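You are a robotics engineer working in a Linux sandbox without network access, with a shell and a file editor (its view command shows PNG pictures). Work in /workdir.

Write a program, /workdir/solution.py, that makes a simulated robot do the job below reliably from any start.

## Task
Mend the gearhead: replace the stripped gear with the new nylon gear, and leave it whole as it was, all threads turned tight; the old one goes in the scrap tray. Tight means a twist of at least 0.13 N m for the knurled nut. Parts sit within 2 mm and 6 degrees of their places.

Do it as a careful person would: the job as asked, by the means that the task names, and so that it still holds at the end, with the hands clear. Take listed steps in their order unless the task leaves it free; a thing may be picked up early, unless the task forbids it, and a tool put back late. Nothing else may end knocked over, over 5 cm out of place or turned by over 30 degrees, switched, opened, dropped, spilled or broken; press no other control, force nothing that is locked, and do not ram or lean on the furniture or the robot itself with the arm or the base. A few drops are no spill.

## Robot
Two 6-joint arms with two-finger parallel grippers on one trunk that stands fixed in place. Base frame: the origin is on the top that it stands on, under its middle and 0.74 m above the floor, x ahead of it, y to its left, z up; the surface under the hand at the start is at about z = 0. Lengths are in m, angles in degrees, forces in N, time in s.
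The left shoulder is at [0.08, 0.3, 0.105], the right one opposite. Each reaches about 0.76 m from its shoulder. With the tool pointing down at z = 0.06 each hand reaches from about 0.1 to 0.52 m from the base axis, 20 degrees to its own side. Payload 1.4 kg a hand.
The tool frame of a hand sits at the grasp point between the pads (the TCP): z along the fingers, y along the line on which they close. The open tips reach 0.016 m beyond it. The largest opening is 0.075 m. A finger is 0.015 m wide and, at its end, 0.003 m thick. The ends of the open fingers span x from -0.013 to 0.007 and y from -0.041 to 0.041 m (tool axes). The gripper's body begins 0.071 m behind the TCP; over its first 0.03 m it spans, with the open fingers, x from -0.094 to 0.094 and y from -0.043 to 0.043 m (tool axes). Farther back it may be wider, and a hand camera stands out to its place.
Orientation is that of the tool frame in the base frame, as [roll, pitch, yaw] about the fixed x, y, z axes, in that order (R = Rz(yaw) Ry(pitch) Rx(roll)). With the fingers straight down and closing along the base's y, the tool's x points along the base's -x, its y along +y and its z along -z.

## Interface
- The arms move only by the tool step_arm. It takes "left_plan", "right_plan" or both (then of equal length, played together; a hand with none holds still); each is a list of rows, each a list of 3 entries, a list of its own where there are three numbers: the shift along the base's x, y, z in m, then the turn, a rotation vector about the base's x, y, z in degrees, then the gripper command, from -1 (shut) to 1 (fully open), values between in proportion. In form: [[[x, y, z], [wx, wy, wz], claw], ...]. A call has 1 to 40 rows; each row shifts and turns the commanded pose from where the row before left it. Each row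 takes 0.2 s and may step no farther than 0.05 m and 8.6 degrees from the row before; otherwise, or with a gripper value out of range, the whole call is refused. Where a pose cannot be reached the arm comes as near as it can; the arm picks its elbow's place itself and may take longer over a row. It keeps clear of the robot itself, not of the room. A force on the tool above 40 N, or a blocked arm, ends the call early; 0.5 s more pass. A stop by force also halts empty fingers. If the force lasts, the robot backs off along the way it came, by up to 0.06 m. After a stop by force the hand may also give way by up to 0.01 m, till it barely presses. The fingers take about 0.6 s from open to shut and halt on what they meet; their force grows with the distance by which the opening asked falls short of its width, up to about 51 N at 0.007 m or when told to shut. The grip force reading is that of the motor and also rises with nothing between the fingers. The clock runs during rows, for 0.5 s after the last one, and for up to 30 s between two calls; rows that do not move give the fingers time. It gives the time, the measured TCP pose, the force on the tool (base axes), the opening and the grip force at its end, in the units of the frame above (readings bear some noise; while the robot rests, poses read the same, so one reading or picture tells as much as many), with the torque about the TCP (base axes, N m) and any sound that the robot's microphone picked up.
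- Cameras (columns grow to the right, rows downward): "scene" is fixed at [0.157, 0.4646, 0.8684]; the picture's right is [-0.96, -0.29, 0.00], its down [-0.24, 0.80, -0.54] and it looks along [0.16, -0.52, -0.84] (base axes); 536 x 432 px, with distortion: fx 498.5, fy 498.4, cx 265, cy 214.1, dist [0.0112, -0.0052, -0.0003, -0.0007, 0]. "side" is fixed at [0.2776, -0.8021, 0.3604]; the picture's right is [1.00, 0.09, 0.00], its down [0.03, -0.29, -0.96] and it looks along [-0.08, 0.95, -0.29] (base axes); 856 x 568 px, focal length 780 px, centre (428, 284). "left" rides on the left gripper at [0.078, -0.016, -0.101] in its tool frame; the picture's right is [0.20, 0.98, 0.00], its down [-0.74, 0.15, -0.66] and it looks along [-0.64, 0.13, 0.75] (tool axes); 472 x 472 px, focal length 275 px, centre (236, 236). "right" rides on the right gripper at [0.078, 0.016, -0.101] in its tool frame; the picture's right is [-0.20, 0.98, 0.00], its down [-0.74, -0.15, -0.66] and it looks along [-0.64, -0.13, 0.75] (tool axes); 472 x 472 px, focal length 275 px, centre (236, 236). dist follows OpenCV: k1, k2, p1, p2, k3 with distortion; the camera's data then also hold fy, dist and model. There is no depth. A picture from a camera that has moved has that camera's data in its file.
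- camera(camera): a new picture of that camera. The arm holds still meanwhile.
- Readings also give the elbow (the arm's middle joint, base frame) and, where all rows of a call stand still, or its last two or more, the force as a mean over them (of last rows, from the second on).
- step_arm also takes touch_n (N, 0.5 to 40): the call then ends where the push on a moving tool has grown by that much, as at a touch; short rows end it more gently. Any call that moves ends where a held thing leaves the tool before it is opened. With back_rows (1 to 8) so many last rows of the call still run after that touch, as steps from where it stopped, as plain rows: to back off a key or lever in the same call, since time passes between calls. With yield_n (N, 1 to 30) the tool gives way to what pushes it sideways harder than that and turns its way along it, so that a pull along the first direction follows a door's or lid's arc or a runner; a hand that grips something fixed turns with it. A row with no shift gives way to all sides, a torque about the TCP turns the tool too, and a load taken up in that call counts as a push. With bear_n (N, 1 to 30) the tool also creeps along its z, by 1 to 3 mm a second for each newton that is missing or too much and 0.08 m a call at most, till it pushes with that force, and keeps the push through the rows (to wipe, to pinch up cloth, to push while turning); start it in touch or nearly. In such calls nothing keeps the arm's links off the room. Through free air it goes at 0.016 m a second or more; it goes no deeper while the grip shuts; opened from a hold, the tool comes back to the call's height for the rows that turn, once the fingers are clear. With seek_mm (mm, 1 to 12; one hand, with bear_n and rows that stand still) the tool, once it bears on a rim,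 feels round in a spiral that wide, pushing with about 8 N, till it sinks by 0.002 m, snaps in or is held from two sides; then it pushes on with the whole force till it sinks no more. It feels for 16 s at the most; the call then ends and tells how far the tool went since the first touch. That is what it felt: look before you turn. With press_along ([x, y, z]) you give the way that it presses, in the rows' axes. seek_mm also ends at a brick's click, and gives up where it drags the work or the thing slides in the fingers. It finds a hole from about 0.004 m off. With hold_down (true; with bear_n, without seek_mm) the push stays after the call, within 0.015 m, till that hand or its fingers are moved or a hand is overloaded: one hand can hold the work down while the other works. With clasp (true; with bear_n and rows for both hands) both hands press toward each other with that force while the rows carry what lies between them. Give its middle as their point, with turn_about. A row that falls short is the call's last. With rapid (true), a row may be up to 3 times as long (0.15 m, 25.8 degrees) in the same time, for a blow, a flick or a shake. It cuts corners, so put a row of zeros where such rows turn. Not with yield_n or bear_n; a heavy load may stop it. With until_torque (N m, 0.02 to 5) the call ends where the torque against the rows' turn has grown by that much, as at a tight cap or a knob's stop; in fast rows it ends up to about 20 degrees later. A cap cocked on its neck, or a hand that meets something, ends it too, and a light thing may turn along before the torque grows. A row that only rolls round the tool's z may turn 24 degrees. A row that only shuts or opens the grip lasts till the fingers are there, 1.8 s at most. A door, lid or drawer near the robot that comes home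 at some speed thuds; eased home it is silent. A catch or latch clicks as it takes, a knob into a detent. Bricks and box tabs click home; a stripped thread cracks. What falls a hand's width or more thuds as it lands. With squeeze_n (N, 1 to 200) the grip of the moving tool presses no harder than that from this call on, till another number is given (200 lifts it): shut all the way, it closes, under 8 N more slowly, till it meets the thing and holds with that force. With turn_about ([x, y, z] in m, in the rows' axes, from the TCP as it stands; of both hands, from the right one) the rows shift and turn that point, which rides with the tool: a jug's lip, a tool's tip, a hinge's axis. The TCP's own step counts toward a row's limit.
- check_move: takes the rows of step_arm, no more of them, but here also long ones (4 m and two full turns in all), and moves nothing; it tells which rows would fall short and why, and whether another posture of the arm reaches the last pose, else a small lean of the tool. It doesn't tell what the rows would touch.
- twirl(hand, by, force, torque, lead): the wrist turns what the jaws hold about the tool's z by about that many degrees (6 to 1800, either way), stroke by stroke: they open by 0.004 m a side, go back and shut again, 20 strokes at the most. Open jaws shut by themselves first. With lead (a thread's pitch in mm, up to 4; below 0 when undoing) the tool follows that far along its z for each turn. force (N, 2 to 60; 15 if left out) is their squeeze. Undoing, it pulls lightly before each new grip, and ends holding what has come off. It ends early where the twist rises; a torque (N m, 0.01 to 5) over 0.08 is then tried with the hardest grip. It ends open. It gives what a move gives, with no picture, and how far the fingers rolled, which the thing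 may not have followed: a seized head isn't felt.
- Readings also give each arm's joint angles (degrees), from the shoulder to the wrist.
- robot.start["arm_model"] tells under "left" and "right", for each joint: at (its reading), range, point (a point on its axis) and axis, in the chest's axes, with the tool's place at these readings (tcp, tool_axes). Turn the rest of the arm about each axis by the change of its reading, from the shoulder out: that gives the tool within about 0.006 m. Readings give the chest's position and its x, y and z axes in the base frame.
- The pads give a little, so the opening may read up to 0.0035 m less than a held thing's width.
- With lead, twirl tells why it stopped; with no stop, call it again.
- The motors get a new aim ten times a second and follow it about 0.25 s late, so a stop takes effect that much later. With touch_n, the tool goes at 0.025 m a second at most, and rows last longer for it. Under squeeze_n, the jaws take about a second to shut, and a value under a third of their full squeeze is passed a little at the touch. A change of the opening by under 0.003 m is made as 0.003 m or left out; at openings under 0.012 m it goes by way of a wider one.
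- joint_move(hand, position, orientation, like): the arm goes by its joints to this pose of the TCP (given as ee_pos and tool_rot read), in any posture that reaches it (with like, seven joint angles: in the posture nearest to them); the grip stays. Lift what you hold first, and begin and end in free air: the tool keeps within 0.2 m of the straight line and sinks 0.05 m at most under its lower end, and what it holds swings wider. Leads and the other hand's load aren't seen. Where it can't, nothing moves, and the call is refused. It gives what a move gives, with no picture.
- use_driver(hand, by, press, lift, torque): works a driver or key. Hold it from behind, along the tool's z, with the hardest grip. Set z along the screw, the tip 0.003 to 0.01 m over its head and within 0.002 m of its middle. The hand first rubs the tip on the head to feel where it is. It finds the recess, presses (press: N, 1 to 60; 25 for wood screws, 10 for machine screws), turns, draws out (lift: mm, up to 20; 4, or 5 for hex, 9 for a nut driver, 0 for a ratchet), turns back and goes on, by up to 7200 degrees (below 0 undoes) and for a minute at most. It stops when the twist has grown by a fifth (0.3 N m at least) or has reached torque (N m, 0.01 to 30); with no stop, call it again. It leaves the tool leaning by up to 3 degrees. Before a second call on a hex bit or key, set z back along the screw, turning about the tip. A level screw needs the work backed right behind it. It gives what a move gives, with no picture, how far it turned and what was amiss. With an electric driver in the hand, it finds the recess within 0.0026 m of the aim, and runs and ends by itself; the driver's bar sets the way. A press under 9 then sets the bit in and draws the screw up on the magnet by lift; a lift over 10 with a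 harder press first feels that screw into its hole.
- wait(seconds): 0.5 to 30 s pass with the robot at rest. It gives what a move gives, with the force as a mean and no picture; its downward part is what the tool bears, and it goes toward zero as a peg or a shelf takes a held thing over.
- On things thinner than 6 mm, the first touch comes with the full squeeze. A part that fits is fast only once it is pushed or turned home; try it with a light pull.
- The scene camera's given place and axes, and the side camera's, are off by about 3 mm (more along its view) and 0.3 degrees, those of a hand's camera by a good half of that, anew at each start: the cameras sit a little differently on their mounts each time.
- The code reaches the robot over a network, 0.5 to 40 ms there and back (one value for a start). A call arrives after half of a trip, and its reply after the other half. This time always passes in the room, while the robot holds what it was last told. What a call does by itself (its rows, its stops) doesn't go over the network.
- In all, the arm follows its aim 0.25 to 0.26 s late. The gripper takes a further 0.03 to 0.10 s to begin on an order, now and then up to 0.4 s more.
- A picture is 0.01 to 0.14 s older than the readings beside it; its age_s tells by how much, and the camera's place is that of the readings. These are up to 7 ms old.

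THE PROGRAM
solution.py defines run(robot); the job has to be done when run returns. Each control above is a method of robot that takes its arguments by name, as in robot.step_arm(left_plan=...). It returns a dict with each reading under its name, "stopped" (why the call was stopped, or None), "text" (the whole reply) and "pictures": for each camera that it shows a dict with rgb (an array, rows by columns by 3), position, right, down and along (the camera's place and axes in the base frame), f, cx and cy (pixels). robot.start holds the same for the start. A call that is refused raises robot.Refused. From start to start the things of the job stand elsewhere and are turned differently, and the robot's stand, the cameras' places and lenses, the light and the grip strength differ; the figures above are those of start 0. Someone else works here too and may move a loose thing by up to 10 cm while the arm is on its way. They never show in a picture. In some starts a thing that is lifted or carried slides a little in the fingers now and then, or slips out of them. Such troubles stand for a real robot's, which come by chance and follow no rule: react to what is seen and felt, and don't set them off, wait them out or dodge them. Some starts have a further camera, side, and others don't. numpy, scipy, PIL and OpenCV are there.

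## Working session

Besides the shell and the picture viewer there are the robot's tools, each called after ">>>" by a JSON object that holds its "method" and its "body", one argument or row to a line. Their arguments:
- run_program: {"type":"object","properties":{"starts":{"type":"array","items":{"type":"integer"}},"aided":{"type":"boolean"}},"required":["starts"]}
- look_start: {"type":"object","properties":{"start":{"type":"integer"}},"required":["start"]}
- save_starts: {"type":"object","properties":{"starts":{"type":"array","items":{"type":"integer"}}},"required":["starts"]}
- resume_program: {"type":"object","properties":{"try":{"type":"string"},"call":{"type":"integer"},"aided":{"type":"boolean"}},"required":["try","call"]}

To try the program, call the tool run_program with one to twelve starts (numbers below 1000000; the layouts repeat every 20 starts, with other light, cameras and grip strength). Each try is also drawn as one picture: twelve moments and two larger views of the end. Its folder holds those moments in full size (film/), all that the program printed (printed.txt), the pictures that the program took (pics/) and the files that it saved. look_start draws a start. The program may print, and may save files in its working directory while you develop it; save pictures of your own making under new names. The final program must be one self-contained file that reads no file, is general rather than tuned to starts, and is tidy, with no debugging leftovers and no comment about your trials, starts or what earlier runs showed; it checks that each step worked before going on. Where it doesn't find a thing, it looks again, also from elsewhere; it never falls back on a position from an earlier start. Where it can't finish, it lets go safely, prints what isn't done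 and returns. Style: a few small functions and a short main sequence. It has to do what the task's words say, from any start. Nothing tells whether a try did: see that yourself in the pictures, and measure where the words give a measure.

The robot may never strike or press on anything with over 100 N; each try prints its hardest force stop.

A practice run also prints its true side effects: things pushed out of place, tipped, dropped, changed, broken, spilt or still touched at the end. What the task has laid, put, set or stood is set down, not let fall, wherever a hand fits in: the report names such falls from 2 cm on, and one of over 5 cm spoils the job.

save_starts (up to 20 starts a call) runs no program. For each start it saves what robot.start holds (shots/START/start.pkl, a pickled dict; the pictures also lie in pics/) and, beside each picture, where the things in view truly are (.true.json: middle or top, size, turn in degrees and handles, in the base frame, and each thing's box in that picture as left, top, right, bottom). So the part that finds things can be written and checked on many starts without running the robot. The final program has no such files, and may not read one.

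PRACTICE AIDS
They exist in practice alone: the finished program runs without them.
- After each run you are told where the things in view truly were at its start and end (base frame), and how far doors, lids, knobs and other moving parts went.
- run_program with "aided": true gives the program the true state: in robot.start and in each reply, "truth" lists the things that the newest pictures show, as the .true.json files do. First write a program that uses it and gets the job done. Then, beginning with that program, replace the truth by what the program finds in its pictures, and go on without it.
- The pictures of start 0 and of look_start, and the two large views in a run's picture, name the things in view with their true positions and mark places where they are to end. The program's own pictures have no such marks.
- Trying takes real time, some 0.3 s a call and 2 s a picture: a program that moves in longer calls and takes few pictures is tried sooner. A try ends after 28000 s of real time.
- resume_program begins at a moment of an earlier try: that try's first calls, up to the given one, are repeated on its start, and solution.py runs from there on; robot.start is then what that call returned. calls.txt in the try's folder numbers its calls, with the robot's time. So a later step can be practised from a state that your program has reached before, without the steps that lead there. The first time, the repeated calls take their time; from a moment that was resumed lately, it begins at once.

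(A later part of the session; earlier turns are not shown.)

```bash
cd /workdir; cat dev/c1*.py dev/c2*.py
```

```text
import itertools

import cv2
import numpy as np
from scipy.spatial.transform import Rotation

MM = 0.001
DEG = np.pi / 180


class Trouble(Exception):
    """A step that did not work out."""


class Mishap(Trouble):
    """A step that went wrong in such a way that it may be tried again."""


# ---------------------------------------------------------------- poses

def turn(vector):
    return cv2.Rodrigues(np.array(vector, float))[0]


def pose(place=(0, 0, 0), axes=None):
    T = np.eye(4)
    T[:3, 3] = place
    if axes is not None:
        T[:3, :3] = axes
    return T


def level(place, yaw=0.0):
    return pose(place, turn([0, 0, yaw]))


def spun(yaw):
    return level((0, 0, 0), yaw)


def down(place, yaw):
    """Tool pose with the fingers straight down and the camera looking toward yaw."""
    return level(place, yaw) @ np.diag([-1.0, 1, -1, 1])


def heading(T):
    """The yaw of a level pose or of a tool that points down."""
    return np.arctan2(*T[1::-1, 0] * np.sign(T[2, 2]))


def nudge(T, step):
    """T shifted by step[:3] and turned about its own origin by step[3:]."""
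    return pose(T[:3, 3] + step[:3], turn(step[3:6]) @ T[:3, :3])


def gap(to, start):
    """The step that nudges start onto to."""
    spin = Rotation.from_matrix(to[:3, :3] @ start[:3, :3].T).as_rotvec()
    return np.r_[to[:3, 3] - start[:3, 3], spin]


def raised(T, height):
    return pose([0, 0, height]) @ T


def at_height(T, z):
    return raised(T, z - T[2, 3])


def apply(T, points):
    return np.asarray(points) @ T[:3, :3].T + T[:3, 3]


def inverse(T):
    return np.linalg.inv(T)


def norm(vector):
    return float(np.linalg.norm(vector))


def wrap(angle, period=2 * np.pi):
    return (angle + period / 2) % period - period / 2


def steps(reach, step):
    return np.arange(-int(reach / step), int(reach / step) + 1) * step


def variants(T, shifts, yaws):
    """T shifted by each combination of shifts along x, y and z, and turned about its own z by each yaw."""
    steps = np.zeros((np.prod([len(shift) for shift in shifts]), 1, 4, 4))
    steps[:, 0, :3, 3] = np.stack(np.meshgrid(*shifts), -1).reshape(-1, 3)
    return (steps + [T @ spun(yaw) for yaw in yaws]).reshape(-1, 4, 4)


def first(pair):
    return pair[0]


def slopes(function, size, step=1e-5):
    """Derivatives at zero of a function of a vector, one column for each entry."""
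    base = function(np.zeros(size))
    return np.stack([(function(e * step) - base) / step for e in np.eye(size)], -1)


def doubt(shift_mm, turn_deg):
    """Covariance of a nudge."""
    return np.diag(np.r_[np.ones(3) * shift_mm * MM, np.ones(3) * turn_deg * DEG] ** 2)


# ---------------------------------------------------------------- outlines
# An outline is an array of pairs: a point on an edge and one a little further along it.
# Closed outlines run anticlockwise.

def line(a, b, step=3 * MM):
    a, b = np.array(a, float), np.array(b, float)
    count = max(2, int(norm(b - a) / step))
    share = (np.arange(count)[:, None] + [0.5, 0.51]) / count
    return a + share[..., None] * (b - a)


def path(corners, step=3 * MM):
    return np.concatenate([line(a, b, step) for a, b in zip(corners, corners[1:])])


def rectangle(x0, x1, y0, y1, z, step=3 * MM):
    return path([(x0, y0, z), (x1, y0, z), (x1, y1, z), (x0, y1, z), (x0, y0, z)], step)


def ring(centre, radius, z, count=16):
    angle = np.arange(count)[:, None] * 2 * np.pi / count + [0, 0.01]
    return np.stack([centre[0] + radius * np.cos(angle), centre[1] + radius * np.sin(angle),
                     np.full_like(angle, z)], -1)


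def post(centre, radius, z0, z1, eye):
    """The two flanks of an upright cylinder, seen from eye."""
    aside = (eye[:2] - centre)[::-1] * [1, -1] * radius / norm(eye[:2] - centre)
    return np.concatenate([line([*foot, z0], [*foot, z1], 6 * MM) for foot in (centre - aside, centre + aside)])


def teeth(count, z):
    """The flanks and gaps of a gear with a tooth toward x."""
    root, tip = (0.75 * count + np.array([-1.7, 1.35])) * MM
    tooth = np.concatenate([line((root, s * 1.44 * MM, z), (tip, s * 0.6 * MM, z)) for s in (-1, 1)])
    gaps = apply(spun(np.pi / count), ring((0, 0), root, z, count))
    return np.concatenate([gaps] + [apply(spun(k * 2 * np.pi / count), tooth) for k in range(count)])


def normals(pairs):
    along = pairs[..., 1, :2] - pairs[..., 0, :2]
    return along[..., ::-1] * [1, -1] / (np.linalg.norm(along, axis=-1, keepdims=True) + 1e-12)


def block(centre, half_x, half_y, z0, z1):
    x, y = centre[:2]
    return np.array([[x - half_x, y - half_y, z0], [x + half_x, y + half_y, z1]])


def box(*measures):
    return np.stack(np.meshgrid(*block(*measures).T), -1).reshape(-1, 3)


def drum(centre, radius, z0, z1):
    return np.vstack([ring(centre, radius, z, 14)[:, 0] for z in (z0, z1)])


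class Shape:
    """A thing's edges, and the blocks that may hide them."""

    def __init__(self, edges, blocks=()):
        self.pairs = np.concatenate(edges)
        self.blocks = np.reshape(blocks, (-1, 2, 3))

    def shown(self, eye):
        points = self.pairs[:, 0]
        reach = (self.blocks[None] - points[:, None, None]) / (eye - points + 1e-9)[:, None, None]
        enter, leave = reach.min(2).max(2), reach.max(2).min(2)
        return ~((leave > np.maximum(enter, 0) + 0.003) & (enter < 1)).any(1)


# ---------------------------------------------------------------- pictures

def sample(image, pixels):
    pixels = np.asarray(pixels, np.float32)
    return cv2.remap(image, pixels[..., 0], pixels[..., 1], cv2.INTER_LINEAR,
                     borderMode=cv2.BORDER_REPLICATE)


class View:
    """A picture with the pose of its camera."""

    def __init__(self, picture):
        self.rgb = picture["rgb"]
        self.image = cv2.GaussianBlur(self.rgb.astype(np.float32), (0, 0), 0.6)
        axes = np.transpose([picture["right"], picture["down"], picture["along"]])
        self.pose = pose(picture["position"], Rotation.from_matrix(axes).as_matrix())
        self.focal = np.array([picture["f"], picture.get("fy", picture["f"])])
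        self.centre = np.array([picture["cx"], picture["cy"]]) - 0.5
        self.lens = picture.get("dist")
        self.blocked = np.ones(self.rgb.shape[:2], np.float32)
        self.blocked[3:-3, 3:-3] = 0

    def project(self, points, camera=None):
        camera = self.pose if camera is None else camera
        local = (points - camera[:3, 3]) @ camera[:3, :3]
        flat = local[..., :2] / np.maximum(local[..., 2:], 1e-3)
        if self.lens is not None:
            k1, k2, p1, p2, k3 = self.lens
            r2 = np.minimum((flat ** 2).sum(-1, keepdims=True), 1)
            skew = 2 * (flat @ [p2, p1])[..., None]
            flat = flat * (1 + r2 * (k1 + r2 * (k2 + r2 * k3)) + skew) + r2 * [p2, p1]
        return flat * self.focal + self.centre

    def free(self, pixels):
        return sample(self.blocked, pixels[None])[0] < 0.5

    def without(self, hulls):
        """A copy in which the things inside these hulls are masked."""
        view = object.__new__(View)
        view.__dict__.update(self.__dict__, blocked=self.blocked.copy())
        for points in hulls:
            points = points[(points - self.pose[:3, 3]) @ self.pose[:3, 2] > 0.01]
            if len(points):
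                outline = cv2.convexHull(np.int32(self.project(points).round()))
                cv2.fillPoly(view.blocked, [outline], 1)
                cv2.polylines(view.blocked, [outline], True, 1, 3)
        return view

    def mask(self, colour):
        """Pixels of a colour, told by their hue and brightness against the green mat's."""
        light = np.log(cv2.GaussianBlur(self.image, (0, 0), 0.6) + 6)
        tone = np.dstack([light[..., [0, 2]] - light[..., [1]], light[..., 0]])
        mat = tone[(tone[..., :2].sum(2) < -0.27) & (tone[..., :2].max(2) < 0)]
        red, blue, bright = np.moveaxis(tone - (np.median(mat, 0) if len(mat) else [-0.23, -0.23, 4.7]), 2, 0)
        other = (red + blue > 0.17) | (np.abs(red - blue) > 0.15)
        return np.float32({"blue": (blue - red > 0.07) & (blue > 0.14), "red": red > 0.6, "other": other,
                           "pale": other & (bright > 0.2), "dark": other & (bright < 0.2)}[colour])

    def edges(self, pixels, across, span):
        """Offset to the best edge across each pixel, and its weight."""
        steps = np.arange(-span - 1, span + 1.01, 0.5)
        probes = pixels[:, None] + steps[:, None] * across[:, None]
        along = (across[:, ::-1] * [1, -1])[:, None]
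        profile = sum(sample(self.image, probes + k * along) for k in (-1, 0, 1)) / 3
        slope = np.linalg.norm(profile[:, 2:] - profile[:, :-2], axis=2)
        before, here, after, steps = slope[:, :-2], slope[:, 1:-1], slope[:, 2:], steps[2:-2]
        score = np.sqrt(here) * (here >= np.maximum(before, after)) * np.exp(-0.5 * (steps / span) ** 2)
        best = np.arange(len(pixels)), score.argmax(1)
        bend = np.minimum(before[best] - 2 * here[best] + after[best], -1e-6)
        offset = steps[best[1]] + 0.25 * (before[best] - after[best]) / bend
        # What is too bright for the camera looks larger than it is.
        glare = [sample(self.image, (pixels + (offset + side)[:, None] * across)[None])[0].min(1) > 246 for side in (-2, 2)]
        offset += 0.5 * (1.0 * glare[1] - glare[0])
        found = (score[best] > 0) & (here[best] > 5)
        return np.where(found, offset, 0), np.where(found, np.minimum(here[best] / 20, 1), 0)

    def agreement(self, outlines, blur):
        """How well each of some drawn outlines lies on edges of its own direction."""
        gx, gy = (cv2.Sobel(self.image, cv2.CV_32F, *order) / 8 for order in ((1, 0), (0, 1)))
        xx, xy, yy = (gx * gx).sum(2), (gx * gy).sum(2), (gy * gy).sum(2)
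        field = np.dstack([xx - yy, 2 * xy]) * ((1 - self.blocked) / (xx + yy + 100))[..., None]
        found = sample(cv2.GaussianBlur(field, (0, 0), blur), outlines[:, :, 0])
        nx, ny = np.moveaxis(normals(outlines), 2, 0)
        return (found[..., 0] * (nx * nx - ny * ny) + found[..., 1] * 2 * nx * ny).sum(1)

    def best_shift(self, pairs, reach):
        """The shift in pixels that lays a drawn outline best on the picture."""
        shifts = np.mgrid[-reach:reach + 1:2, -reach:reach + 1:2].reshape(2, -1).T
        return shifts[self.agreement(pairs + shifts[:, None, None], 2).argmax()] if len(pairs) else np.zeros(2)

    def measure(self, shape, guesses, spread, keep=5, spans=(2, 1.5, 1.5)):
        """The fit of a shape from the best of many guesses at its pose."""
        points = np.einsum("gij,pkj->gpki", guesses[:, :3, :3], shape.pairs, optimize=True)
        outlines = self.project(points + guesses[:, None, None, :3, 3])
        fits = []
        for T in guesses[np.argsort(-self.agreement(outlines, 0.6))[:keep]]:
            shown = shape.shown(apply(inverse(T), self.pose[:3, 3]))
            fit = Fit(self, lambda x: self.project(apply(nudge(T, x), shape.pairs)), lambda x: shown, spread, spans)
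            fit.pose = nudge(T, fit.x)
            fits.append(fit)
        return max(fits, key=lambda fit: fit.count * fit.share)

    def register(self, shape, frame, spread):
        """The fit of the camera's own pose to a shape that stands at frame."""
        points, axes = apply(frame, shape.pairs), self.pose[:3, :3]

        def draw(x):
            return self.project(points, nudge(self.pose, x))

        def shown(x):
            return shape.shown(apply(inverse(frame), self.pose[:3, 3] + x[:3]))

        fits = [Fit(self, draw, shown, spread, spans) for spans in ((3, 2, 1.5, 1.5), (7, 5, 3, 2, 1.5, 1.5))]
        for roll in np.arange(-6, 7, 2) * DEG if spread[3, 3] > DEG ** 2 else ():
            guess = np.r_[0, 0, 0, axes[:, 2] * roll]
            pairs = draw(guess)
            shift = self.best_shift(pairs[shown(guess) & self.free(pairs[:, 0])], 56) / self.focal
            guess[3:] += 0.85 * axes @ [shift[1], -shift[0], 0]
            fits.append(Fit(self, draw, shown, spread, (10, 8, 6, 4, 3, 2, 1.5, 1.5), guess))
        return max(fits, key=lambda fit: fit.count * fit.share)

    def search(self, kind, near, reach):
        """Where a thing of this kind fills a patch of its colour best: a score up to 1 and the pose."""
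        steps = np.arange(-reach, reach, kind.margin * 0.7)
        places = np.stack(np.meshgrid(steps, steps, [0]), -1).reshape(-1, 3) + near
        own, ground = (np.dstack([self.mask(colour), 1 - self.blocked])
                       for colour in (kind.colour, "other" if kind.round else kind.colour))
        core = np.linalg.norm(kind.rim[:, 0, :2], axis=1).min() - kind.margin

        def cover(points, layers=own):
            """The shares of points that are in sight, and of those that have the colour."""
            parts = np.array_split(self.project(points), len(points) // 30000 + 1)
            colour, sight = np.moveaxis(np.concatenate([sample(layers, part) for part in parts]), 2, 0)
            return sight.mean(1), (colour * sight).sum(1) / (sight.sum(1) + 0.01)

        places = places[cover(places[:, None] + ring((0, 0), core, kind.rim[0, 0, 2], 8)[:, 0])[1] > 0.5]
        best = 0, None
        for yaw in kind.yaws if len(places) else ():
            rim = apply(spun(yaw), kind.rim)
            edge, out = places[:, None] + rim[:, 0], np.pad(normals(rim), ((0, 0), (0, 1)))
            outside = edge + kind.margin * out
            outside[((self.pose[:3, 3] - edge) * out).sum(2) > 0, 2] = near[2]
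            (seen, filled), (seen_round, spilt) = cover(edge - kind.margin * out), cover(outside, ground)
            score = (filled - spilt) * np.minimum(np.minimum(seen, 1.3 * seen_round) / 0.6, 1)
            if score.max() > best[0]:
                best = score.max(), level(places[score > score.max() - 0.01][:9].mean(0), yaw)
        return best


class Fit:
    """Parameters that lay an outline on a picture's edges.

    draw(x) gives the outline in pixels, shown(x) the samples in sight, and
    spread is the covariance of x about zero before the picture is seen.
    """

    def __init__(self, view, draw, shown, spread, spans, guess=None):
        root = np.linalg.cholesky(spread)
        x = np.zeros(len(root)) if guess is None else np.array(guess, float)
        for span in spans:
            pairs = draw(x)
            pixels, across = pairs[:, 0], normals(pairs)
            offset, weight = view.edges(pixels, across, span)
            seen = shown(x) & view.free(pixels)
            J = slopes(lambda d: (draw(x + d)[:, 0] * across).sum(1), len(x), 1e-6) @ root
            step = np.zeros(len(x))
            for scale in np.array([0.8, 0.55, 0.4, 0.3, 0.25, 0.25]) * span:
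                trust = 0.5 * seen * weight / (1 + ((offset - J @ step) / scale) ** 2) ** 2
                H = J.T @ (J * trust[:, None]) + np.eye(len(x))
                step = np.linalg.solve(H, J.T @ (trust * offset) - np.linalg.solve(root, x))
            x = x + root @ step
        self.x, self.spread = x, root @ np.linalg.inv(H) @ root.T
        self.pixels, self.seen = pixels, seen
        self.hit = seen & (weight > 0) & (np.abs(offset - J @ step) < 0.7)
        self.count = int(self.hit.sum())
        self.share = self.count / max(seen.sum(), 1)


# ---------------------------------------------------------------- the arms

OPEN = 75 * MM
SLACK = 10 * MM
TIP = 16 * MM
TRAVEL = 0.125
FINGER = np.array([(6.31, 16.92, -34.01), (6.14, 7.54, -11.16), (6.09, 2.64, 16.28),
                   (5.18, 0.12, 16.40), (-6.34, -0.07, 15.44), (-33.6, 0.97, -15.68)]) * MM
JOINTS = [0, 1, 3, 4, 5, 6]
PITCH, ROLL = 3, 5
PLAY = np.array([0.125, 0, 0, 0.09, 0.08, 0.06]) * DEG
DRIFT = np.array([0.08, 0.06, 0.06, 0.12, 0.12, 0.2]) * DEG
CREEP = np.repeat([0.02, 0.06], 3)
UP = np.eye(6)[2]
STILL = "still"


class Chain:
    """The arm's geometry as its motors read it."""

    def __init__(self, start, side):
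        model, chest = start["arm_model"][side], np.array(start["chest position"])
        self.zero = np.array(model["at"])[JOINTS] * DEG
        self.limits = np.array(model["range"])[JOINTS] * DEG
        self.points = np.array(model["point"])[JOINTS] + chest
        self.axes = np.array(model["axis"])[JOINTS]
        self.tool = pose(model["tcp"] + chest, Rotation.from_matrix(np.transpose(model["tool_axes"])).as_matrix())

    def forward(self, angles):
        """The tool's pose and its derivatives by the joints."""
        T, axes, points = np.eye(4), [], []
        for axis, point, angle in zip(self.axes, self.points, angles - self.zero):
            axes.append(T[:3, :3] @ axis)
            points.append(apply(T, point))
            R = turn(axis * angle)
            T = T @ pose(point - R @ point, R)
        T = T @ self.tool
        return T, np.vstack([np.cross(axes, T[:3, 3] - points).T, np.transpose(axes)])

    def solve(self, T):
        """Joint angles for a tool pose that points about down; None if it is too far off."""
        bearing = np.arctan2(*(T[:3, 3] - self.points[0])[1::-1])
        angles = np.array([0, 15, 105, 60, 90, 0]) * DEG
        angles[[0, ROLL]] = [bearing, wrap(heading(T) - bearing)] * np.sign(self.axes[[0, ROLL], 2])
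        for _ in range(40):
            now, J = self.forward(angles)
            miss = gap(T, now)
            if np.abs(miss).max() < 2e-6:
                return angles
            step = np.linalg.solve(J.T @ J + 1e-6 * np.eye(6), J.T @ miss)
            angles = angles + step * min(1, 0.4 / np.abs(step).max())
        return None


class Arm:
    """One arm. It learns from its camera how far its true pose lies from its readings."""

    def __init__(self, robot, side):
        self.robot, self.side, self.reply = robot, side, robot.start
        self.chain = Chain(robot.start, side)
        self.foot = self.chain.points[0]
        self.base = ring(self.foot, 0.052, 0.16)[:, 0]
        self.aim, self.jaws, self.load, self.stops = self.reading(), OPEN, None, []
        self.angles = self.motors()
        # Errors of the six joints, of the arm's foot (shift, turn) and of the tool's place.
        self.error = np.zeros(15)
        self.spread = np.diag(np.repeat([0.015, 0.035, 0.014, 0.01, 0.0005], 3) ** 2)
        self.looked_at, self.fixes = self.angles, 0
        self.mount = inverse(self.aim) @ View(robot.start["pictures"][side]).pose

    def read(self, name):
        return self.reply[f"{self.side}_{name}"]

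    def reading(self):
        return pose(self.read("ee_pos"), Rotation.from_euler("xyz", self.read("tool_rot"), True).as_matrix())

    def motors(self):
        exact = self.chain.solve(self.reading())
        return np.array(self.read("joint angles"))[JOINTS] * DEG if exact is None else exact

    def within_play(self, angles):
        motors = self.motors()
        return np.clip(angles, motors - PLAY, motors + PLAY)

    def model(self, angles, error):
        T = self.chain.forward(angles + error[:6])[0] @ pose(error[12:])
        return nudge(pose(self.foot), error[6:12]) @ pose(-self.foot) @ T

    def pose(self):
        """Where the tool truly is."""
        return self.model(self.angles, self.error)

    def lag(self):
        """The step from the tool to where it is told to be."""
        return gap(self.aim, self.chain.forward(self.angles)[0])

    def miss(self, T):
        """The step from the tool to a true pose."""
        return gap(self.aim_for(T), self.chain.forward(self.angles)[0])

    def bearing(self, place):
        return np.arctan2(place[1] - self.foot[1], place[0] - self.foot[0])

    def roll(self, T):
        return wrap(heading(T) - self.bearing(T[:3, 3]))

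    def facing(self, place, roll=0.0):
        return down(place, self.bearing(place) + roll)

    def angles_for(self, T):
        """The joint readings that put the tool truly at T, and the outward lean that this takes."""
        foot = nudge(pose(self.foot), self.error[6:12]) @ pose(-self.foot)
        axis, lean = turn([0, 0, self.bearing(T[:3, 3])]) @ [0, -1, 0], 0.0
        low, high = (self.chain.limits + [DEG, -DEG]).T
        for _ in range(12):
            angles = self.chain.solve(inverse(foot) @ nudge(T, np.r_[0, 0, 0, axis * lean]) @ pose(-self.error[12:]))
            if angles is not None:
                angles = angles - self.error[:6]
                if angles[PITCH] < high[PITCH]:
                    return (angles, lean) if (low < angles).all() and (angles < high).all() else (None, np.inf)
            lean += 8 * DEG if angles is None else 0.5 * (angles[PITCH] - high[PITCH]) + 0.2 * DEG
        return None, np.inf

    def lean(self, *poses):
        return max(self.angles_for(T)[1] for T in poses)

    def stops_near(self, T):
        """How often the hand was stopped at about this place and heading."""
        return sum(norm(gap(T, stop)[:2]) < 0.04 and abs(wrap(heading(T) - heading(stop))) < 40 * DEG for stop in self.stops)

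    def aim_for(self, T):
        angles = self.angles_for(T)[0]
        if angles is None:
            raise Trouble(f"the {self.side} hand cannot reach {T[:3, 3].round(3)}")
        return self.chain.forward(angles)[0]

    def play(self, rows, **options):
        """Runs rows, each a step of the aim and an opening of the jaws."""
        plan = [[step[:3].tolist(), (step[3:] / DEG).tolist(), float(np.clip(2 * jaws / OPEN - 1, -1, 1))]
                for step, jaws in rows]
        self.reply = self.robot.step_arm(**{f"{self.side}_plan": plan}, **options)
        self.angles = self.within_play(self.angles)
        for step, self.jaws in rows:
            self.aim = nudge(self.aim, step)
        stopped = self.reply["stopped"] or any("out of reach" in key for key in self.reply)
        if stopped:
            self.aim = self.reading()
        if self.load is not None and not self.holds(self.load.width):
            raise Mishap(f"the {self.load.name} has slipped from the fingers")
        if stopped:
            self.stops.append(self.pose())
            raise Mishap(f"the {self.side} hand was stopped on its way")

    def holds(self, width):
        return abs(self.read("opening") - width) < 4 * MM

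    def move(self, *items, lead=np.zeros(6), pace=0.045, spin=8.3 * DEG, **options):
        """Goes through items: true poses, which the aim passes by lead, openings of the jaws and STILL."""
        rows, last, jaws = [], self.aim, self.jaws
        for item in items:
            if isinstance(item, np.ndarray):
                aim = nudge(self.aim_for(item), lead)
                whole, last = gap(aim, last), aim
                count = int(max(norm(whole[:3]) / pace, norm(whole[3:]) / spin)) + 1
                rows += [(whole / count, jaws)] * count
            else:
                jaws = jaws if item is STILL else item
                rows.append((np.zeros(6), jaws))
        for start in range(0, len(rows), 40):
            self.play(rows[start:start + 40], **options)

    def shift(self, step, rows=1):
        self.play([(np.asarray(step) / rows, self.jaws)] * rows)

    def settle(self, T, within=0.7 * MM, tries=4):
        """Creeps onto T against the friction of the joints. Tells whether it was there already."""
        for count in range(tries):
            miss = self.miss(T)
            if norm(miss[:3] * [1, 1, 0.4]) < within and norm(miss[3:]) < 0.8 * DEG:
                return count == 0
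            self.shift(0.75 * np.clip(miss, -CREEP, CREEP))
        return False

    def sink(self, T, pace, push=0.011):
        """Creeps straight down to T. Where it meets something that bears the push, it eases off and tells so."""
        lead = self.lag()
        while self.miss(T)[2] < -0.5 * MM:
            if self.lag()[2] < lead[2] - push:
                self.shift(0.7 * (lead - self.lag()))
                return False
            self.shift(0.6 * np.clip(self.miss(T), -CREEP / 8, CREEP / 8) * [1, 1, 0, 1, 1, 1] - pace * UP)
        return True

    def pull(self):
        """Pulls lightly upward. Tells whether what is held came along; if not, eases off again."""
        height = self.pose()[2, 3]
        self.shift(0.014 * UP, 2)
        note("pull", (self.pose()[2, 3] - height) * 1000)
        if self.pose()[2, 3] > height + 0.0025:
            return True
        self.shift(-0.014 * UP)
        return False

    def way(self, start, end, step=0.04, spin=7 * DEG):
        """Poses from start to end; the wrist rolls the way that its range allows."""
        rolls = [self.roll(start), self.roll(end)]
        tilts = [gap(T, down(T[:3, 3], heading(T))) for T in (start, end)]
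        shift, swing = end[:3, 3] - start[:3, 3], wrap(self.bearing(end[:3, 3]) - self.bearing(start[:3, 3]))
        count = int(max(norm(shift) / step, abs(rolls[1] - rolls[0] + swing) / spin)) + 1
        return [nudge(self.facing(start[:3, 3] + s * shift, rolls[0] + s * (rolls[1] - rolls[0])),
                      tilts[0] + s * (tilts[1] - tilts[0])) for s in np.arange(1, count + 1) / count]

    def travel(self, T, jaws=STILL):
        """Rises, sets the jaws, and goes at a safe height to the pose above T."""
        here = self.pose()
        above = at_height(here, max(TRAVEL, here[2, 3]))
        if self.load is None:
            self.swing(*self.way(here, above), jaws, *self.way(above, at_height(T, TRAVEL), 0.05, 20 * DEG))
        else:
            self.move(*self.way(here, above), jaws, *self.way(above, at_height(T, TRAVEL)))

    def swing(self, *items, **options):
        self.move(*items, pace=0.07, spin=25 * DEG, rapid=True, **options)

    def fingers(self, sign):
        return FINGER * [1, sign, 1] + [0, sign * self.read("opening") / 2, 0]

    def look(self):
        """A picture from the hand, with the gripper masked."""
        view = View(self.robot.camera(camera=self.side)["pictures"][self.side])
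        for sign in (-1, 1):
            points = view.project(self.fingers(sign), self.mount)
            flanks = points[[-1, 0]] + 8 * (points[[-1, 0]] - points[[-2, 1]])
            outline = np.int32(np.vstack([points, flanks]))
            cv2.fillPoly(view.blocked, [outline], 1)
            cv2.polylines(view.blocked, [outline], True, 1, 5)
        view.blocked[int(view.project(np.array([0, 0, -0.055]), self.mount)[1]):] = 1
        view.pose = self.pose() @ self.mount
        return view

    def find_mount(self):
        """Measures the camera's place on the hand from the open fingers."""
        view = View(self.robot.camera(camera=self.side)["pictures"][self.side])
        outline = np.concatenate([path(self.fingers(sign), 1.5 * MM) for sign in (-1, 1)])
        shift = view.best_shift(view.project(outline, self.mount), 12)
        guess = np.r_[-self.mount[:3, :2] @ (shift / view.focal) * 0.13, 0, 0, 0]
        fit = Fit(view, lambda x: view.project(outline, nudge(self.mount, x)), lambda x: True,
                  doubt(3, 0.12), (6, 4, 3, 2, 1.5, 1.5), guess)
        note("mount", view, fit)
        if fit.share > 0.7:
            self.mount = nudge(self.mount, fit.x)
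        return fit.share > 0.7

    def locate(self, view, frame, shape):
        """Corrects the arm's errors from a picture of a known shape that stands at frame."""
        def camera(error):
            return self.model(self.angles, error) @ self.mount

        travel = np.minimum(np.abs(self.angles - self.looked_at) / (10 * DEG), 1)
        drift = np.diag(np.r_[((0.3 + travel) * DRIFT) ** 2 + 0.6 * PLAY ** 2, np.zeros(9)])
        H = slopes(lambda d: gap(camera(self.error + d), view.pose), 15)
        spreads = [self.spread + drift, self.spread + 25 * drift]
        fits = [view.register(shape, frame, H @ spread @ H.T) for spread in spreads]
        jolted = int(fits[1].count > 1.15 * fits[0].count)
        spread, fit = spreads[jolted], fits[jolted]
        note("locate", view, fit, "JOLTED" * jolted, fits[1 - jolted].count)
        if fit.share < 0.55 or fit.count < 40:
            return False
        prior = H @ spread @ H.T
        gain = spread @ H.T @ np.linalg.inv(prior)
        error = self.error + gain @ fit.x
        for _ in range(3):
            error += gain @ gap(nudge(view.pose, fit.x), camera(error))
        # Most of a joint's correction is where it lies within its play.
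        angles = self.within_play(self.angles + 0.7 * (error - self.error)[:6])
        error[:6] -= angles - self.angles
        self.error, self.spread = error, spread - gain @ (prior - fit.spread) @ gain.T
        self.angles = self.looked_at = angles
        self.fixes += 1
        return True
```

```bash
cd /workdir; cat dev/c3*.py dev/c4*.py dev/c5*.py
```

```text
# ---------------------------------------------------------------- the things
# The gearhead's frame lies on the bench under the middle of its cover, the output shaft toward -y.
# A part's frame lies in the middle of its underside.

AXIS = np.zeros(2)
STUDS = [np.array([x * 19.5, y * 59]) * MM for y in (-1, 1) for x in (-1, 1)]
SHAFT, MIDDLE, INPUT = np.array([[0, -29.8], [0, 0.6], [0, 29.6]]) * MM
BASE_TOP, COVER_TOP = 24 * MM, 53 * MM
HOUSING = [box(AXIS, 0.0445, 0.1047, 0, 0.006), box(AXIS, 0.029, 0.068, 0, BASE_TOP)]
FITTINGS = [box((0, y), 0.0175, 0.012, 0.006, 0.022) for y in (-0.08, 0.08)] + [
    drum(pin, 0.003, BASE_TOP, top) for pin, top in zip([*STUDS, SHAFT, MIDDLE, INPUT], [0.061] * 4 + [0.036, 0.048, 0.041])]
PINION = 12
TRAY_FLOOR = 4 * MM
ANY_WAY = np.arange(0, 360, 15) * DEG


class Kind:
    """What a thing looks like and how it is held.

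    It is made of convex bodies, the widest first, and lies still on the mat at the tilts in rests.
    rim is the border of its patch of colour, and turns are the yaws in which its edges look different.
    The fingers shut to width with the tool at hold from the thing's frame, heading toward one of grips.
    It is free of its pins when it has risen by entry.
    """

    def __init__(self, bodies, edges, rim, colour, turns=(0,), width=0.0, hold=(0, 0, 0), grips=ANY_WAY,
                 entry=0.0, teeth=0, rests=(0,), dark=False):
        self.bodies, self.hull, self.rests = bodies, np.vstack(bodies), np.array(rests) * DEG
        self.shape, self.rim, self.colour, self.dark, self.turns = Shape(edges), rim, colour, dark, turns
        self.width, self.hold, self.grips, self.entry, self.teeth = width, hold, grips, entry, teeth
        reach = np.linalg.norm(rim[:, 0, :2], axis=1)
        self.round = np.ptp(reach) < MM
        self.margin = min(0.25 * reach.min(), 6 * MM)
        self.yaws = [0] if self.round else np.arange(0, 180, 5) * DEG

    def held(self, grip):
        """The thing's pose in the tool's frame."""
        return inverse(spun(grip) @ down(self.hold, 0))


class Part:
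    """A thing of the job: fitted at its seat, loose at its pose, or held at hold in a hand.

    While a tumbled part is held, rest is the frame in it that is to come level onto the mat.
    """

    def __init__(self, name, kind, seat=None, fitted=True):
        self.name, self.kind, self.seat, self.fitted = name, kind, seat, fitted
        self.pose = seat if fitted else None
        self.hold = self.gripped = self.width = self.rest = None

    def has_slid(self):
        slide = gap(self.hold, self.gripped)
        return norm(slide[:3]) > 1.5 * MM or norm(slide[3:5]) > 3 * DEG

    def hull(self):
        return apply(self.pose, self.kind.hull)

    def bodies(self, T):
        return [apply(T, body) for body in self.kind.bodies]


def cover_edges(z):
    edges = [rectangle(-0.0121, 0.0121, -0.0081, 0.0422, z + 0.0002)]
    for s in (-1, 1):
        edges += [line((s * 0.029, -0.046, z), (s * 0.029, 0.046, z)),
                  line((-0.009, s * 0.068, z), (0.009, s * 0.068, z))]
    return edges


def nut_edges(centre, z):
    return [ring(centre, 0.0092, z + 0.013, 27), ring(centre, 0.003, z + 0.013, 10)]


def cluster(colour, height, dark=False):
    """A gear wheel with a pinion on top."""
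    return Kind([drum(AXIS, 0.02, 0, 0.0057), drum(AXIS, 0.0095, 0.0057, height)],
                [teeth(26, 0.0057), teeth(PINION, height), ring(AXIS, 0.003, height, 10)],
                ring(AXIS, 0.0195, 0.006, 20), colour, np.arange(-90, 90, 2) * DEG, 0.0195, (0, 0, 0.023),
                np.arange(15, 360, 30) * DEG, 0.016, 26, (0, 180), dark)


NEW_GEAR, OLD_GEAR, BRASS_GEAR = cluster("pale", 0.0148), cluster("other", 0.0148, True), cluster("other", 0.0128)
OUTPUT_GEAR = Kind([drum(AXIS, 0.0215, 0.0147, 0.0207), drum(AXIS, 0.0076, 0, 0.0147), drum(AXIS, 0.0038, 0.0207, 0.052)],
                   [apply(spun(np.pi / 28), teeth(28, 0.0207)), ring(AXIS, 0.0038, 0.052, 10)],
                   ring(AXIS, 0.021, 0.021, 20), "other", np.arange(-6, 7, 2) * DEG, 0.0075, (0, 0, 0.042),
                   entry=0.0115, teeth=28, rests=(0, 45, 120), dark=True)
NUT = Kind([drum(AXIS, 0.0093, 0.003, 0.013), drum(AXIS, 0.0056, 0, 0.003)], nut_edges(AXIS, 0), ring(AXIS, 0.0092, 0.013),
           "other", width=0.0175, hold=(0, 0, 0.0215), entry=0.006, rests=(0, 90, 180))
COVER = Kind([box(AXIS, 0.029, 0.068, 0, 0.029)], cover_edges(0.029) + [ring(stud, 0.0035, 0.029, 10) for stud in STUDS],
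             rectangle(-0.029, 0.029, -0.068, 0.068, 0.029, 0.012), "blue",
             np.add.outer([0, 180], np.arange(-4, 5, 2)).ravel() * DEG, 0.057, (-0.018, 0, 0.028),
             np.array([90, -90]) * DEG, 0.035)
TRAY = Kind([box(AXIS, 0.065, 0.05, 0, 0.035)], [rectangle(-0.065, 0.065, -0.05, 0.05, 0.035)],
            rectangle(-0.065, 0.065, -0.05, 0.05, 0.035, 0.012), "red")


def gearhead_shape(eye, nuts, covered, geared):
    """The gearhead's edges with these nuts on, with or without its cover and its output gear."""
    edges = [rectangle(-0.0445, 0.0445, -0.1047, 0.1047, 0.0053)]
    blocks = [block(AXIS, 0.0282, 0.067, 0, (COVER_TOP if covered else BASE_TOP) - 0.0005),
              block(AXIS, 0.016, 0.091, 0, 0.017)]
    for s in (-1, 1):
        edges.append(path([(-0.0174, s * 0.07, 0.0177), (-0.0174, s * 0.0916, 0.0177),
                           (0.0174, s * 0.0916, 0.0177), (0.0174, s * 0.07, 0.0177)]))
    if covered:
        edges += cover_edges(COVER_TOP)
    else:
        edges += [post(stud, 0.003, 0.027, 0.056, eye) for stud in STUDS]
        edges += [line((s * 0.0287, -0.058, BASE_TOP), (s * 0.0287, 0.058, BASE_TOP), 4 * MM) for s in (-1, 1)]
        edges += [line((-0.02, s * 0.0675, BASE_TOP), (0.02, s * 0.0675, BASE_TOP)) for s in (-1, 1)]
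        edges += [ring(MIDDLE, 0.0023, 0.0473, 10), ring(INPUT, 0.0023, 0.0404, 10)]
        blocks += [block(INPUT, 0.019, 0.019, 0, 0.03), block(MIDDLE, 0.019, 0.019, 0, 0.037)]
    if geared:
        edges.append(ring(SHAFT, 0.0038, 0.0765, 10))
        blocks += [block(SHAFT, 0.004, 0.004, 0, 0.076), block(SHAFT, 0.02, 0.02, 0, 0.045)]
    else:
        edges.append(ring(SHAFT, 0.005, 0.0244))
    for stud in nuts:
        edges += nut_edges(stud, COVER_TOP)
        blocks.append(block(stud, 0.009, 0.009, 0, 0.065))
    return Shape(edges, blocks)


def find_gearhead(view, tilt=0.01):
    """How well the gearhead shows in a picture whose camera may be off by tilt degrees, and its frame."""
    score, cover = view.search(COVER, np.array([0.3, 0, BASE_TOP]), 0.3)
    if score < 0.3:
        return 0, None
    guesses = np.array([at_height(cover, 0) @ level((x * MM, y * MM, 0), flip)
                        for flip in (0, np.pi) for x in (-3, 3) for y in range(-30, 31, 6)])
    fit = view.measure(gearhead_shape(None, STUDS, True, True), guesses, doubt([10, 10, 2 * tilt], [tilt, tilt, 5]),
                       len(guesses), (4, 3, 2, 1.5, 1.5))
    note("gearhead", view, fit, score)
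    return fit.share * (fit.count > 80), level(fit.pose[:3, 3] * [1, 1, 0], heading(fit.pose))


# ---------------------------------------------------------------- the bench

CELL = 4 * MM


def hand_points(T, jaws, bearing):
    """Points on the outside of the fingers, the gripper's body, its camera and the wrist."""
    fingers = [(x, side * (jaws / 2 + thick), TIP - rise) for rise in np.arange(0, 0.075, 0.008) for side in (-1, 1)
               for x, thick in ((0.007, 0.003 + 0.3 * rise), (-rise / 2, 0.003 + 0.2 * rise),
                                (-0.007 - max(rise, 1.6 * rise - 0.025), 0.003))]
    body = [(x, y, -0.071 - 0.2 * max(x, 0)) for x in np.arange(-0.1, 0.11, 0.02) for y in (-0.045, 0, 0.045)]
    wrist = apply(level(apply(T, [-0.044, 0, -0.14]), bearing), [(0.11, y, 0) for y in (-0.035, 0, 0.035)])
    return np.vstack([apply(T, fingers + body), wrist])


class Bench:
    """A map of where the mat is bare."""

    def __init__(self):
        self.corner = np.array([-0.1, -0.6])
        self.places = np.stack(np.meshgrid(np.arange(200), np.arange(300), [0]), -1)[:, :, 0] * CELL
        self.places[..., :2] += self.corner
        self.bare = np.zeros(self.places.shape[:2], bool)

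    def cells(self, points):
        index = ((points[..., :2] - self.corner) / CELL).round().astype(np.int32)
        return np.clip(index, 0, np.array(self.bare.shape[::-1]) - 1)

    def patch(self, points):
        return cv2.fillPoly(np.zeros(self.bare.shape, np.uint8), [cv2.convexHull(self.cells(points))], 1) > 0

    def see(self, view):
        """Takes in a picture, and gives the cells where it shows something other than mat."""
        other, blocked = np.moveaxis(sample(np.dstack([view.mask("other"), view.blocked]), view.project(self.places)), 2, 0)
        shown = (blocked < 0.1) & (np.linalg.norm(self.places - view.pose[:3, 3], axis=2) < 2.2 * view.pose[2, 3])
        self.bare |= shown & (other < 0.5)
        return shown & (other >= 0.5)

    def confine(self, view):
        """A copy of a hand's or a fixed camera's picture with all masked that lies over ground never seen bare."""
        view = view.without([])
        flat = (np.dstack(np.indices(view.blocked.shape)[::-1]) - view.centre) / view.focal
        rays = flat @ view.pose[:3, :2].T + view.pose[:3, 2]
        ground = view.pose[:3, 3] - rays * view.pose[2, 3] / np.minimum(rays[..., 2:], -1e-3)
        view.blocked[self.read(cv2.erode(np.uint8(self.bare), np.ones((3, 3))), ground) == 0] = 1
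        return view

    def read(self, layer, points):
        cells = self.cells(points)
        return layer[cells[..., 1], cells[..., 0]]

    def stack(self, heights, hulls):
        for hull in hulls:
            heights = np.maximum(heights, self.patch(hull) * np.float32(hull[:, 2].max()))
        return heights

    def heights(self, hulls, skip=None):
        """How high things stand; what is not known may rise steeply from its edge."""
        known = self.stack(np.zeros(self.bare.shape, np.float32), hulls)
        near = known > 0 if skip is None else (known > 0) | self.patch(skip)
        unknown = ~self.bare & (cv2.dilate(np.uint8(near), np.ones((5, 5))) == 0)
        depth = cv2.distanceTransform(np.uint8(unknown), cv2.DIST_L2, 3) * CELL
        return np.maximum(known, np.minimum(3 * depth, 0.01 + 2 * depth))

    def room(self, heights, arm, T, jaws, bodies=()):
        """How far the hand at T and the bodies in it stay above what stands round them. The mat may be nearer."""
        heights = cv2.dilate(np.where(heights > 0, heights, np.float32(-0.006)), np.ones((3, 3)))
        points = hand_points(T, jaws, arm.bearing(T[:3, 3]))
        return min([*points[:, 2] - self.read(heights, points),
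                    *(body[:, 2].min() - heights[self.patch(body)].max() for body in bodies)])

    def spots(self, heights, kind, yaw, near, margin):
        """Poses in which a thing has bare mat all round it, the nearest first."""
        rim = self.cells(apply(level(np.r_[self.corner + 25 * CELL, 0], yaw), kind.rim[:, 0]))
        taken = cv2.dilate(np.uint8(heights > 0), cv2.fillPoly(np.zeros((51, 51), np.uint8), [rim], 1))
        places = self.places[::2, ::2][cv2.distanceTransform(1 - taken, cv2.DIST_L2, 3)[::2, ::2] * CELL > margin]
        return [level(place, yaw) for place in places[np.argsort(np.linalg.norm(places - near, axis=1))]]


# ---------------------------------------------------------------- parts that have tumbled

VOXEL = 3 * MM
PITCHES = np.array([-45, 30]) * DEG


class Silhouettes:
    """Finds how a part lies from several pictures; each comes with the evidence of its pixels, from -1 to 1.

    Only the two widest bodies are drawn, since a polished shaft mirrors what is round it.
    """

    def __init__(self, kind, pictures, bench, heights):
        self.kind, self.pictures, self.bench = kind, pictures, bench
        self.middle = kind.bodies[0].mean(0)
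        self.bodies, self.hull = [body - self.middle for body in kind.bodies[:2]], kind.hull - self.middle
        self.sizes = np.sort(np.ptp(kind.bodies[0], axis=0))
        self.low, self.high = (grow(heights, np.ones((3, 3))) for grow in (cv2.erode, cv2.dilate))
        self.random = np.random.default_rng(0)

    def guesses(self, near, count=60000):
        """Poses round near that the pictures leave room for."""
        corner = near * [1, 1, 0] - [44 * VOXEL, 44 * VOXEL, 0]
        voxels = np.moveaxis(np.indices((89, 89, 36)), 0, 3) * VOXEL + corner
        volume = np.mean([sample(cv2.GaussianBlur(evidence, (0, 0), 1.5), view.project(voxels.reshape(89, -1, 3)))
                          for view, evidence in self.pictures], 0).reshape(89, 89, 36)
        weight = np.maximum(volume.ravel().astype(float) - 0.3, 1e-6) ** 2
        places = self.random.choice(voxels.reshape(-1, 3), count, p=weight / weight.sum())
        axes = Rotation.from_quat(self.random.normal(size=(count, 4))).as_matrix()
        if not self.kind.round:
            axes[axes[:, 2, 2] < 0, :, 1:] *= -1
        inner = np.vstack([share * body for body in self.bodies for share in ((0.85,) if self.kind.round else (0.85, 0.4))])
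        index = ((places[:, None] + inner @ axes.transpose(0, 2, 1) - corner) / VOXEL).round().astype(int)
        filled = volume[tuple(np.clip(index, 0, [88, 88, 35]).transpose(2, 0, 1))].mean(1)
        sunk = np.maximum(-(places[:, 2] + (axes[:, 2] @ self.hull.T).min(1)) - VOXEL, 0)
        return [pose(places[k], axes[k]) for k in np.argsort(50 * sunk - filled)[:200]]

    def score(self, T):
        """The evidence inside the part's outline, less a fine for a pose in which it could not lie."""
        area = 0
        for view, evidence in self.pictures:
            inside = np.zeros(evidence.shape, np.uint8)
            for body in self.bodies:
                cv2.fillConvexPoly(inside, cv2.convexHull(np.int32(view.project(apply(T, body)) * 8)), 1, shift=3)
            area += evidence[inside > 0].sum() * (0.9 * norm((T - view.pose)[:3, 3]) / view.focal[0]) ** 2
        points = apply(T, self.hull)
        low, high = self.bench.read(self.low, points), self.bench.read(self.high, points)
        if high.max() > 0:
            fine = max((low - points[:, 2]).max() - 0.003, (points[:, 2] - high).min() - 0.02, 0) / self.sizes[2]
        else:
            fine = abs(points[:, 2].min()) / self.sizes[2] + 0.5 * np.abs(np.arccos(T[2, 2].clip(-1, 1)) - self.kind.rests).min()
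        return area / (self.sizes[1:].prod() * len(self.pictures)) - fine

    def climb(self, T):
        best = self.score(T), T
        for scale in np.geomspace(1, 0.06, 350):
            step = self.random.normal(size=6) * np.repeat([0.12 * self.sizes[2], 0.3], 3) * self.random.integers(2, size=6)
            T = nudge(best[1], scale * step)
            best = max(best, (self.score(T), T), key=first)
        return best

    def find(self, near):
        """The score and the pose that explain the pictures best."""
        score, T = max(map(self.climb, sorted(self.guesses(near), key=self.score)[-8:]), key=first)
        return score, T @ pose(-self.middle)


def pinches(kind, T, body):
    """Ways to take a body of a part that lies at T between the fingertips.

    Each is the tool's pose and the frame in the part that the hand can then bring level onto the mat.
    """
    length = np.ptp(body[:, 2]) * kind.round
    for along, grip in itertools.product(steps(0.3 * length, 4 * MM), kind.grips):
        middle = level(body.mean(0) + [0, 0, along], grip)
        for pitch in np.arange(-180, 180, 7.5) * DEG:
            tool = middle @ pose(axes=turn([0, np.pi + pitch, 0])) @ pose([0, 0, 0.0035 - TIP])
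            if (T @ tool)[2, 2] < -0.7 and abs((T @ tool)[2, 1]) < 0.26:
                rest = middle @ pose(axes=turn([0, pitch - np.clip(pitch, *PITCHES), 0]))
                lowest = min(apply(inverse(rest), kind.hull)[:, 2].min(), hand_points(inverse(rest) @ tool, 0, 0)[:, 2].min() - 0.004)
                yield T @ tool, rest @ pose([0, 0, lowest])


# ---------------------------------------------------------------- the nuts

SPAN = 116 * DEG
LEAD = 1 * MM / (2 * np.pi)
THREAD = 2060 * DEG
# The wrist winds up by one degree for about 0.1 N m.
SNUG, FIRM, TIGHT = np.array([0.7, 1.5, 2.1]) * DEG


class Wrench:
    """A hand that turns a nut, which stands at place, stroke by stroke."""

    def __init__(self, arm, place):
        self.arm, self.place, self.hold = arm, np.array(place), NUT.held(0)
        self.low, self.high = (sign * next((span for span in SPAN - np.arange(0, 60, 4) * DEG
                                            if arm.lean(self.tool(sign * span)) < 10 * DEG), 0) for sign in (-1, 1))
        self.roll, self.lead, self.turned = 0.0, np.zeros(6), 0.0

    def tool(self, roll):
        return level(self.place, self.arm.bearing(self.place) + roll) @ inverse(self.hold)

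    def arc(self, roll):
        start, self.roll = self.roll, roll
        return [self.tool(angle) for angle in np.linspace(start, roll, int(abs(roll - start) / (22 * DEG)) + 2)[1:]]

    def regrip(self, roll):
        """Opens the fingers and rolls back round the nut."""
        self.hold = NUT.held(0)
        self.arm.swing(NUT.width + SLACK, *self.arc(roll), lead=self.lead)
        self.lead[:3] += 0.6 * self.arm.miss(self.tool(roll))[:3]

    def turn(self, roll):
        """Turns the nut with the hardest grip. Gives the angle by which the wrist is wound up."""
        by = roll - self.roll
        self.place[2] += LEAD * by
        self.turned += abs(by)
        self.arm.swing(*[0.0][:int(self.arm.jaws > 0)], *self.arc(roll), lead=self.lead)
        note("turn", (self.turned / DEG, self.arm.lag()[5] / DEG, self.arm.miss(self.tool(roll))[:3] * 1000, self.lead[:3] * 1000))
        if not self.arm.holds(NUT.width):
            raise Mishap("the fingers have come off a nut")
        return self.arm.lag()[5] * np.sign(by)

    def undo(self):
        """Turns the nut till a light pull lifts it."""
        self.arm.settle(self.tool(self.low), 1.2 * MM, 2)
        self.roll, self.lead[:3] = self.low, self.arm.lag()[:3]
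        while self.turned < 1.6 * THREAD:
            self.turn(self.high)
            if self.arm.pull():
                return
            self.regrip(self.low)
        raise Mishap("a nut does not come off")

    def start(self, nut):
        """Presses the held nut on its stud and turns it once. Tells whether the thread has taken it."""
        self.hold, self.roll, self.turned = nut.hold, self.high, 0.0
        self.place[:2] = (self.arm.pose() @ nut.hold)[:2, 3]
        self.place[2] = nut.seat[2, 3] + NUT.entry
        self.arm.sink(raised(self.tool(self.high), -0.004), 1.5 * MM, 0.007)
        note("on stud", (gap(self.arm.pose() @ nut.hold, nut.seat)[:3] * 1000,))
        self.lead[:3] = self.arm.lag()[:3] - 0.003 * UP[:3]
        self.turn(self.low)
        self.lead[2] += 0.004
        self.arm.shift(0.004 * UP)
        self.place[:2] = nut.seat[:2, 3]
        return not self.arm.pull()

    def tighten(self):
        """Runs the nut down, and turns it on in small steps till the wrist is wound up enough."""
        while self.turned + self.high - self.low < 0.85 * THREAD:
            self.regrip(self.high)
            self.turn(self.low)
        twists, bearing = [], 0.0
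        twist = most = 0.0
        while twist < TIGHT and bearing < 50 * DEG and self.turned < 1.6 * THREAD:
            if self.roll < self.low + 4 * DEG:
                self.regrip(self.high)
            step = min(np.clip(12 * (TIGHT - twist), 4 * DEG, 20 * DEG), self.roll - self.low)
            twists.append(self.turn(self.roll - step))
            twist = twists[-1] - min(np.median(twists[:8]), DEG)
            most, bearing = max(most, twist), (bearing + step) * (twist > SNUG)
        self.arm.shift(-self.arm.lag() * [0, 0, 0, 0, 0, 0.7])
        self.arm.move(NUT.width + SLACK, raised(self.arm.pose(), 0.025), lead=self.lead)
        note("tight", (self.turned / DEG, most / DEG))
        if most < FIRM:
            raise Mishap("a nut does not get tight")
```

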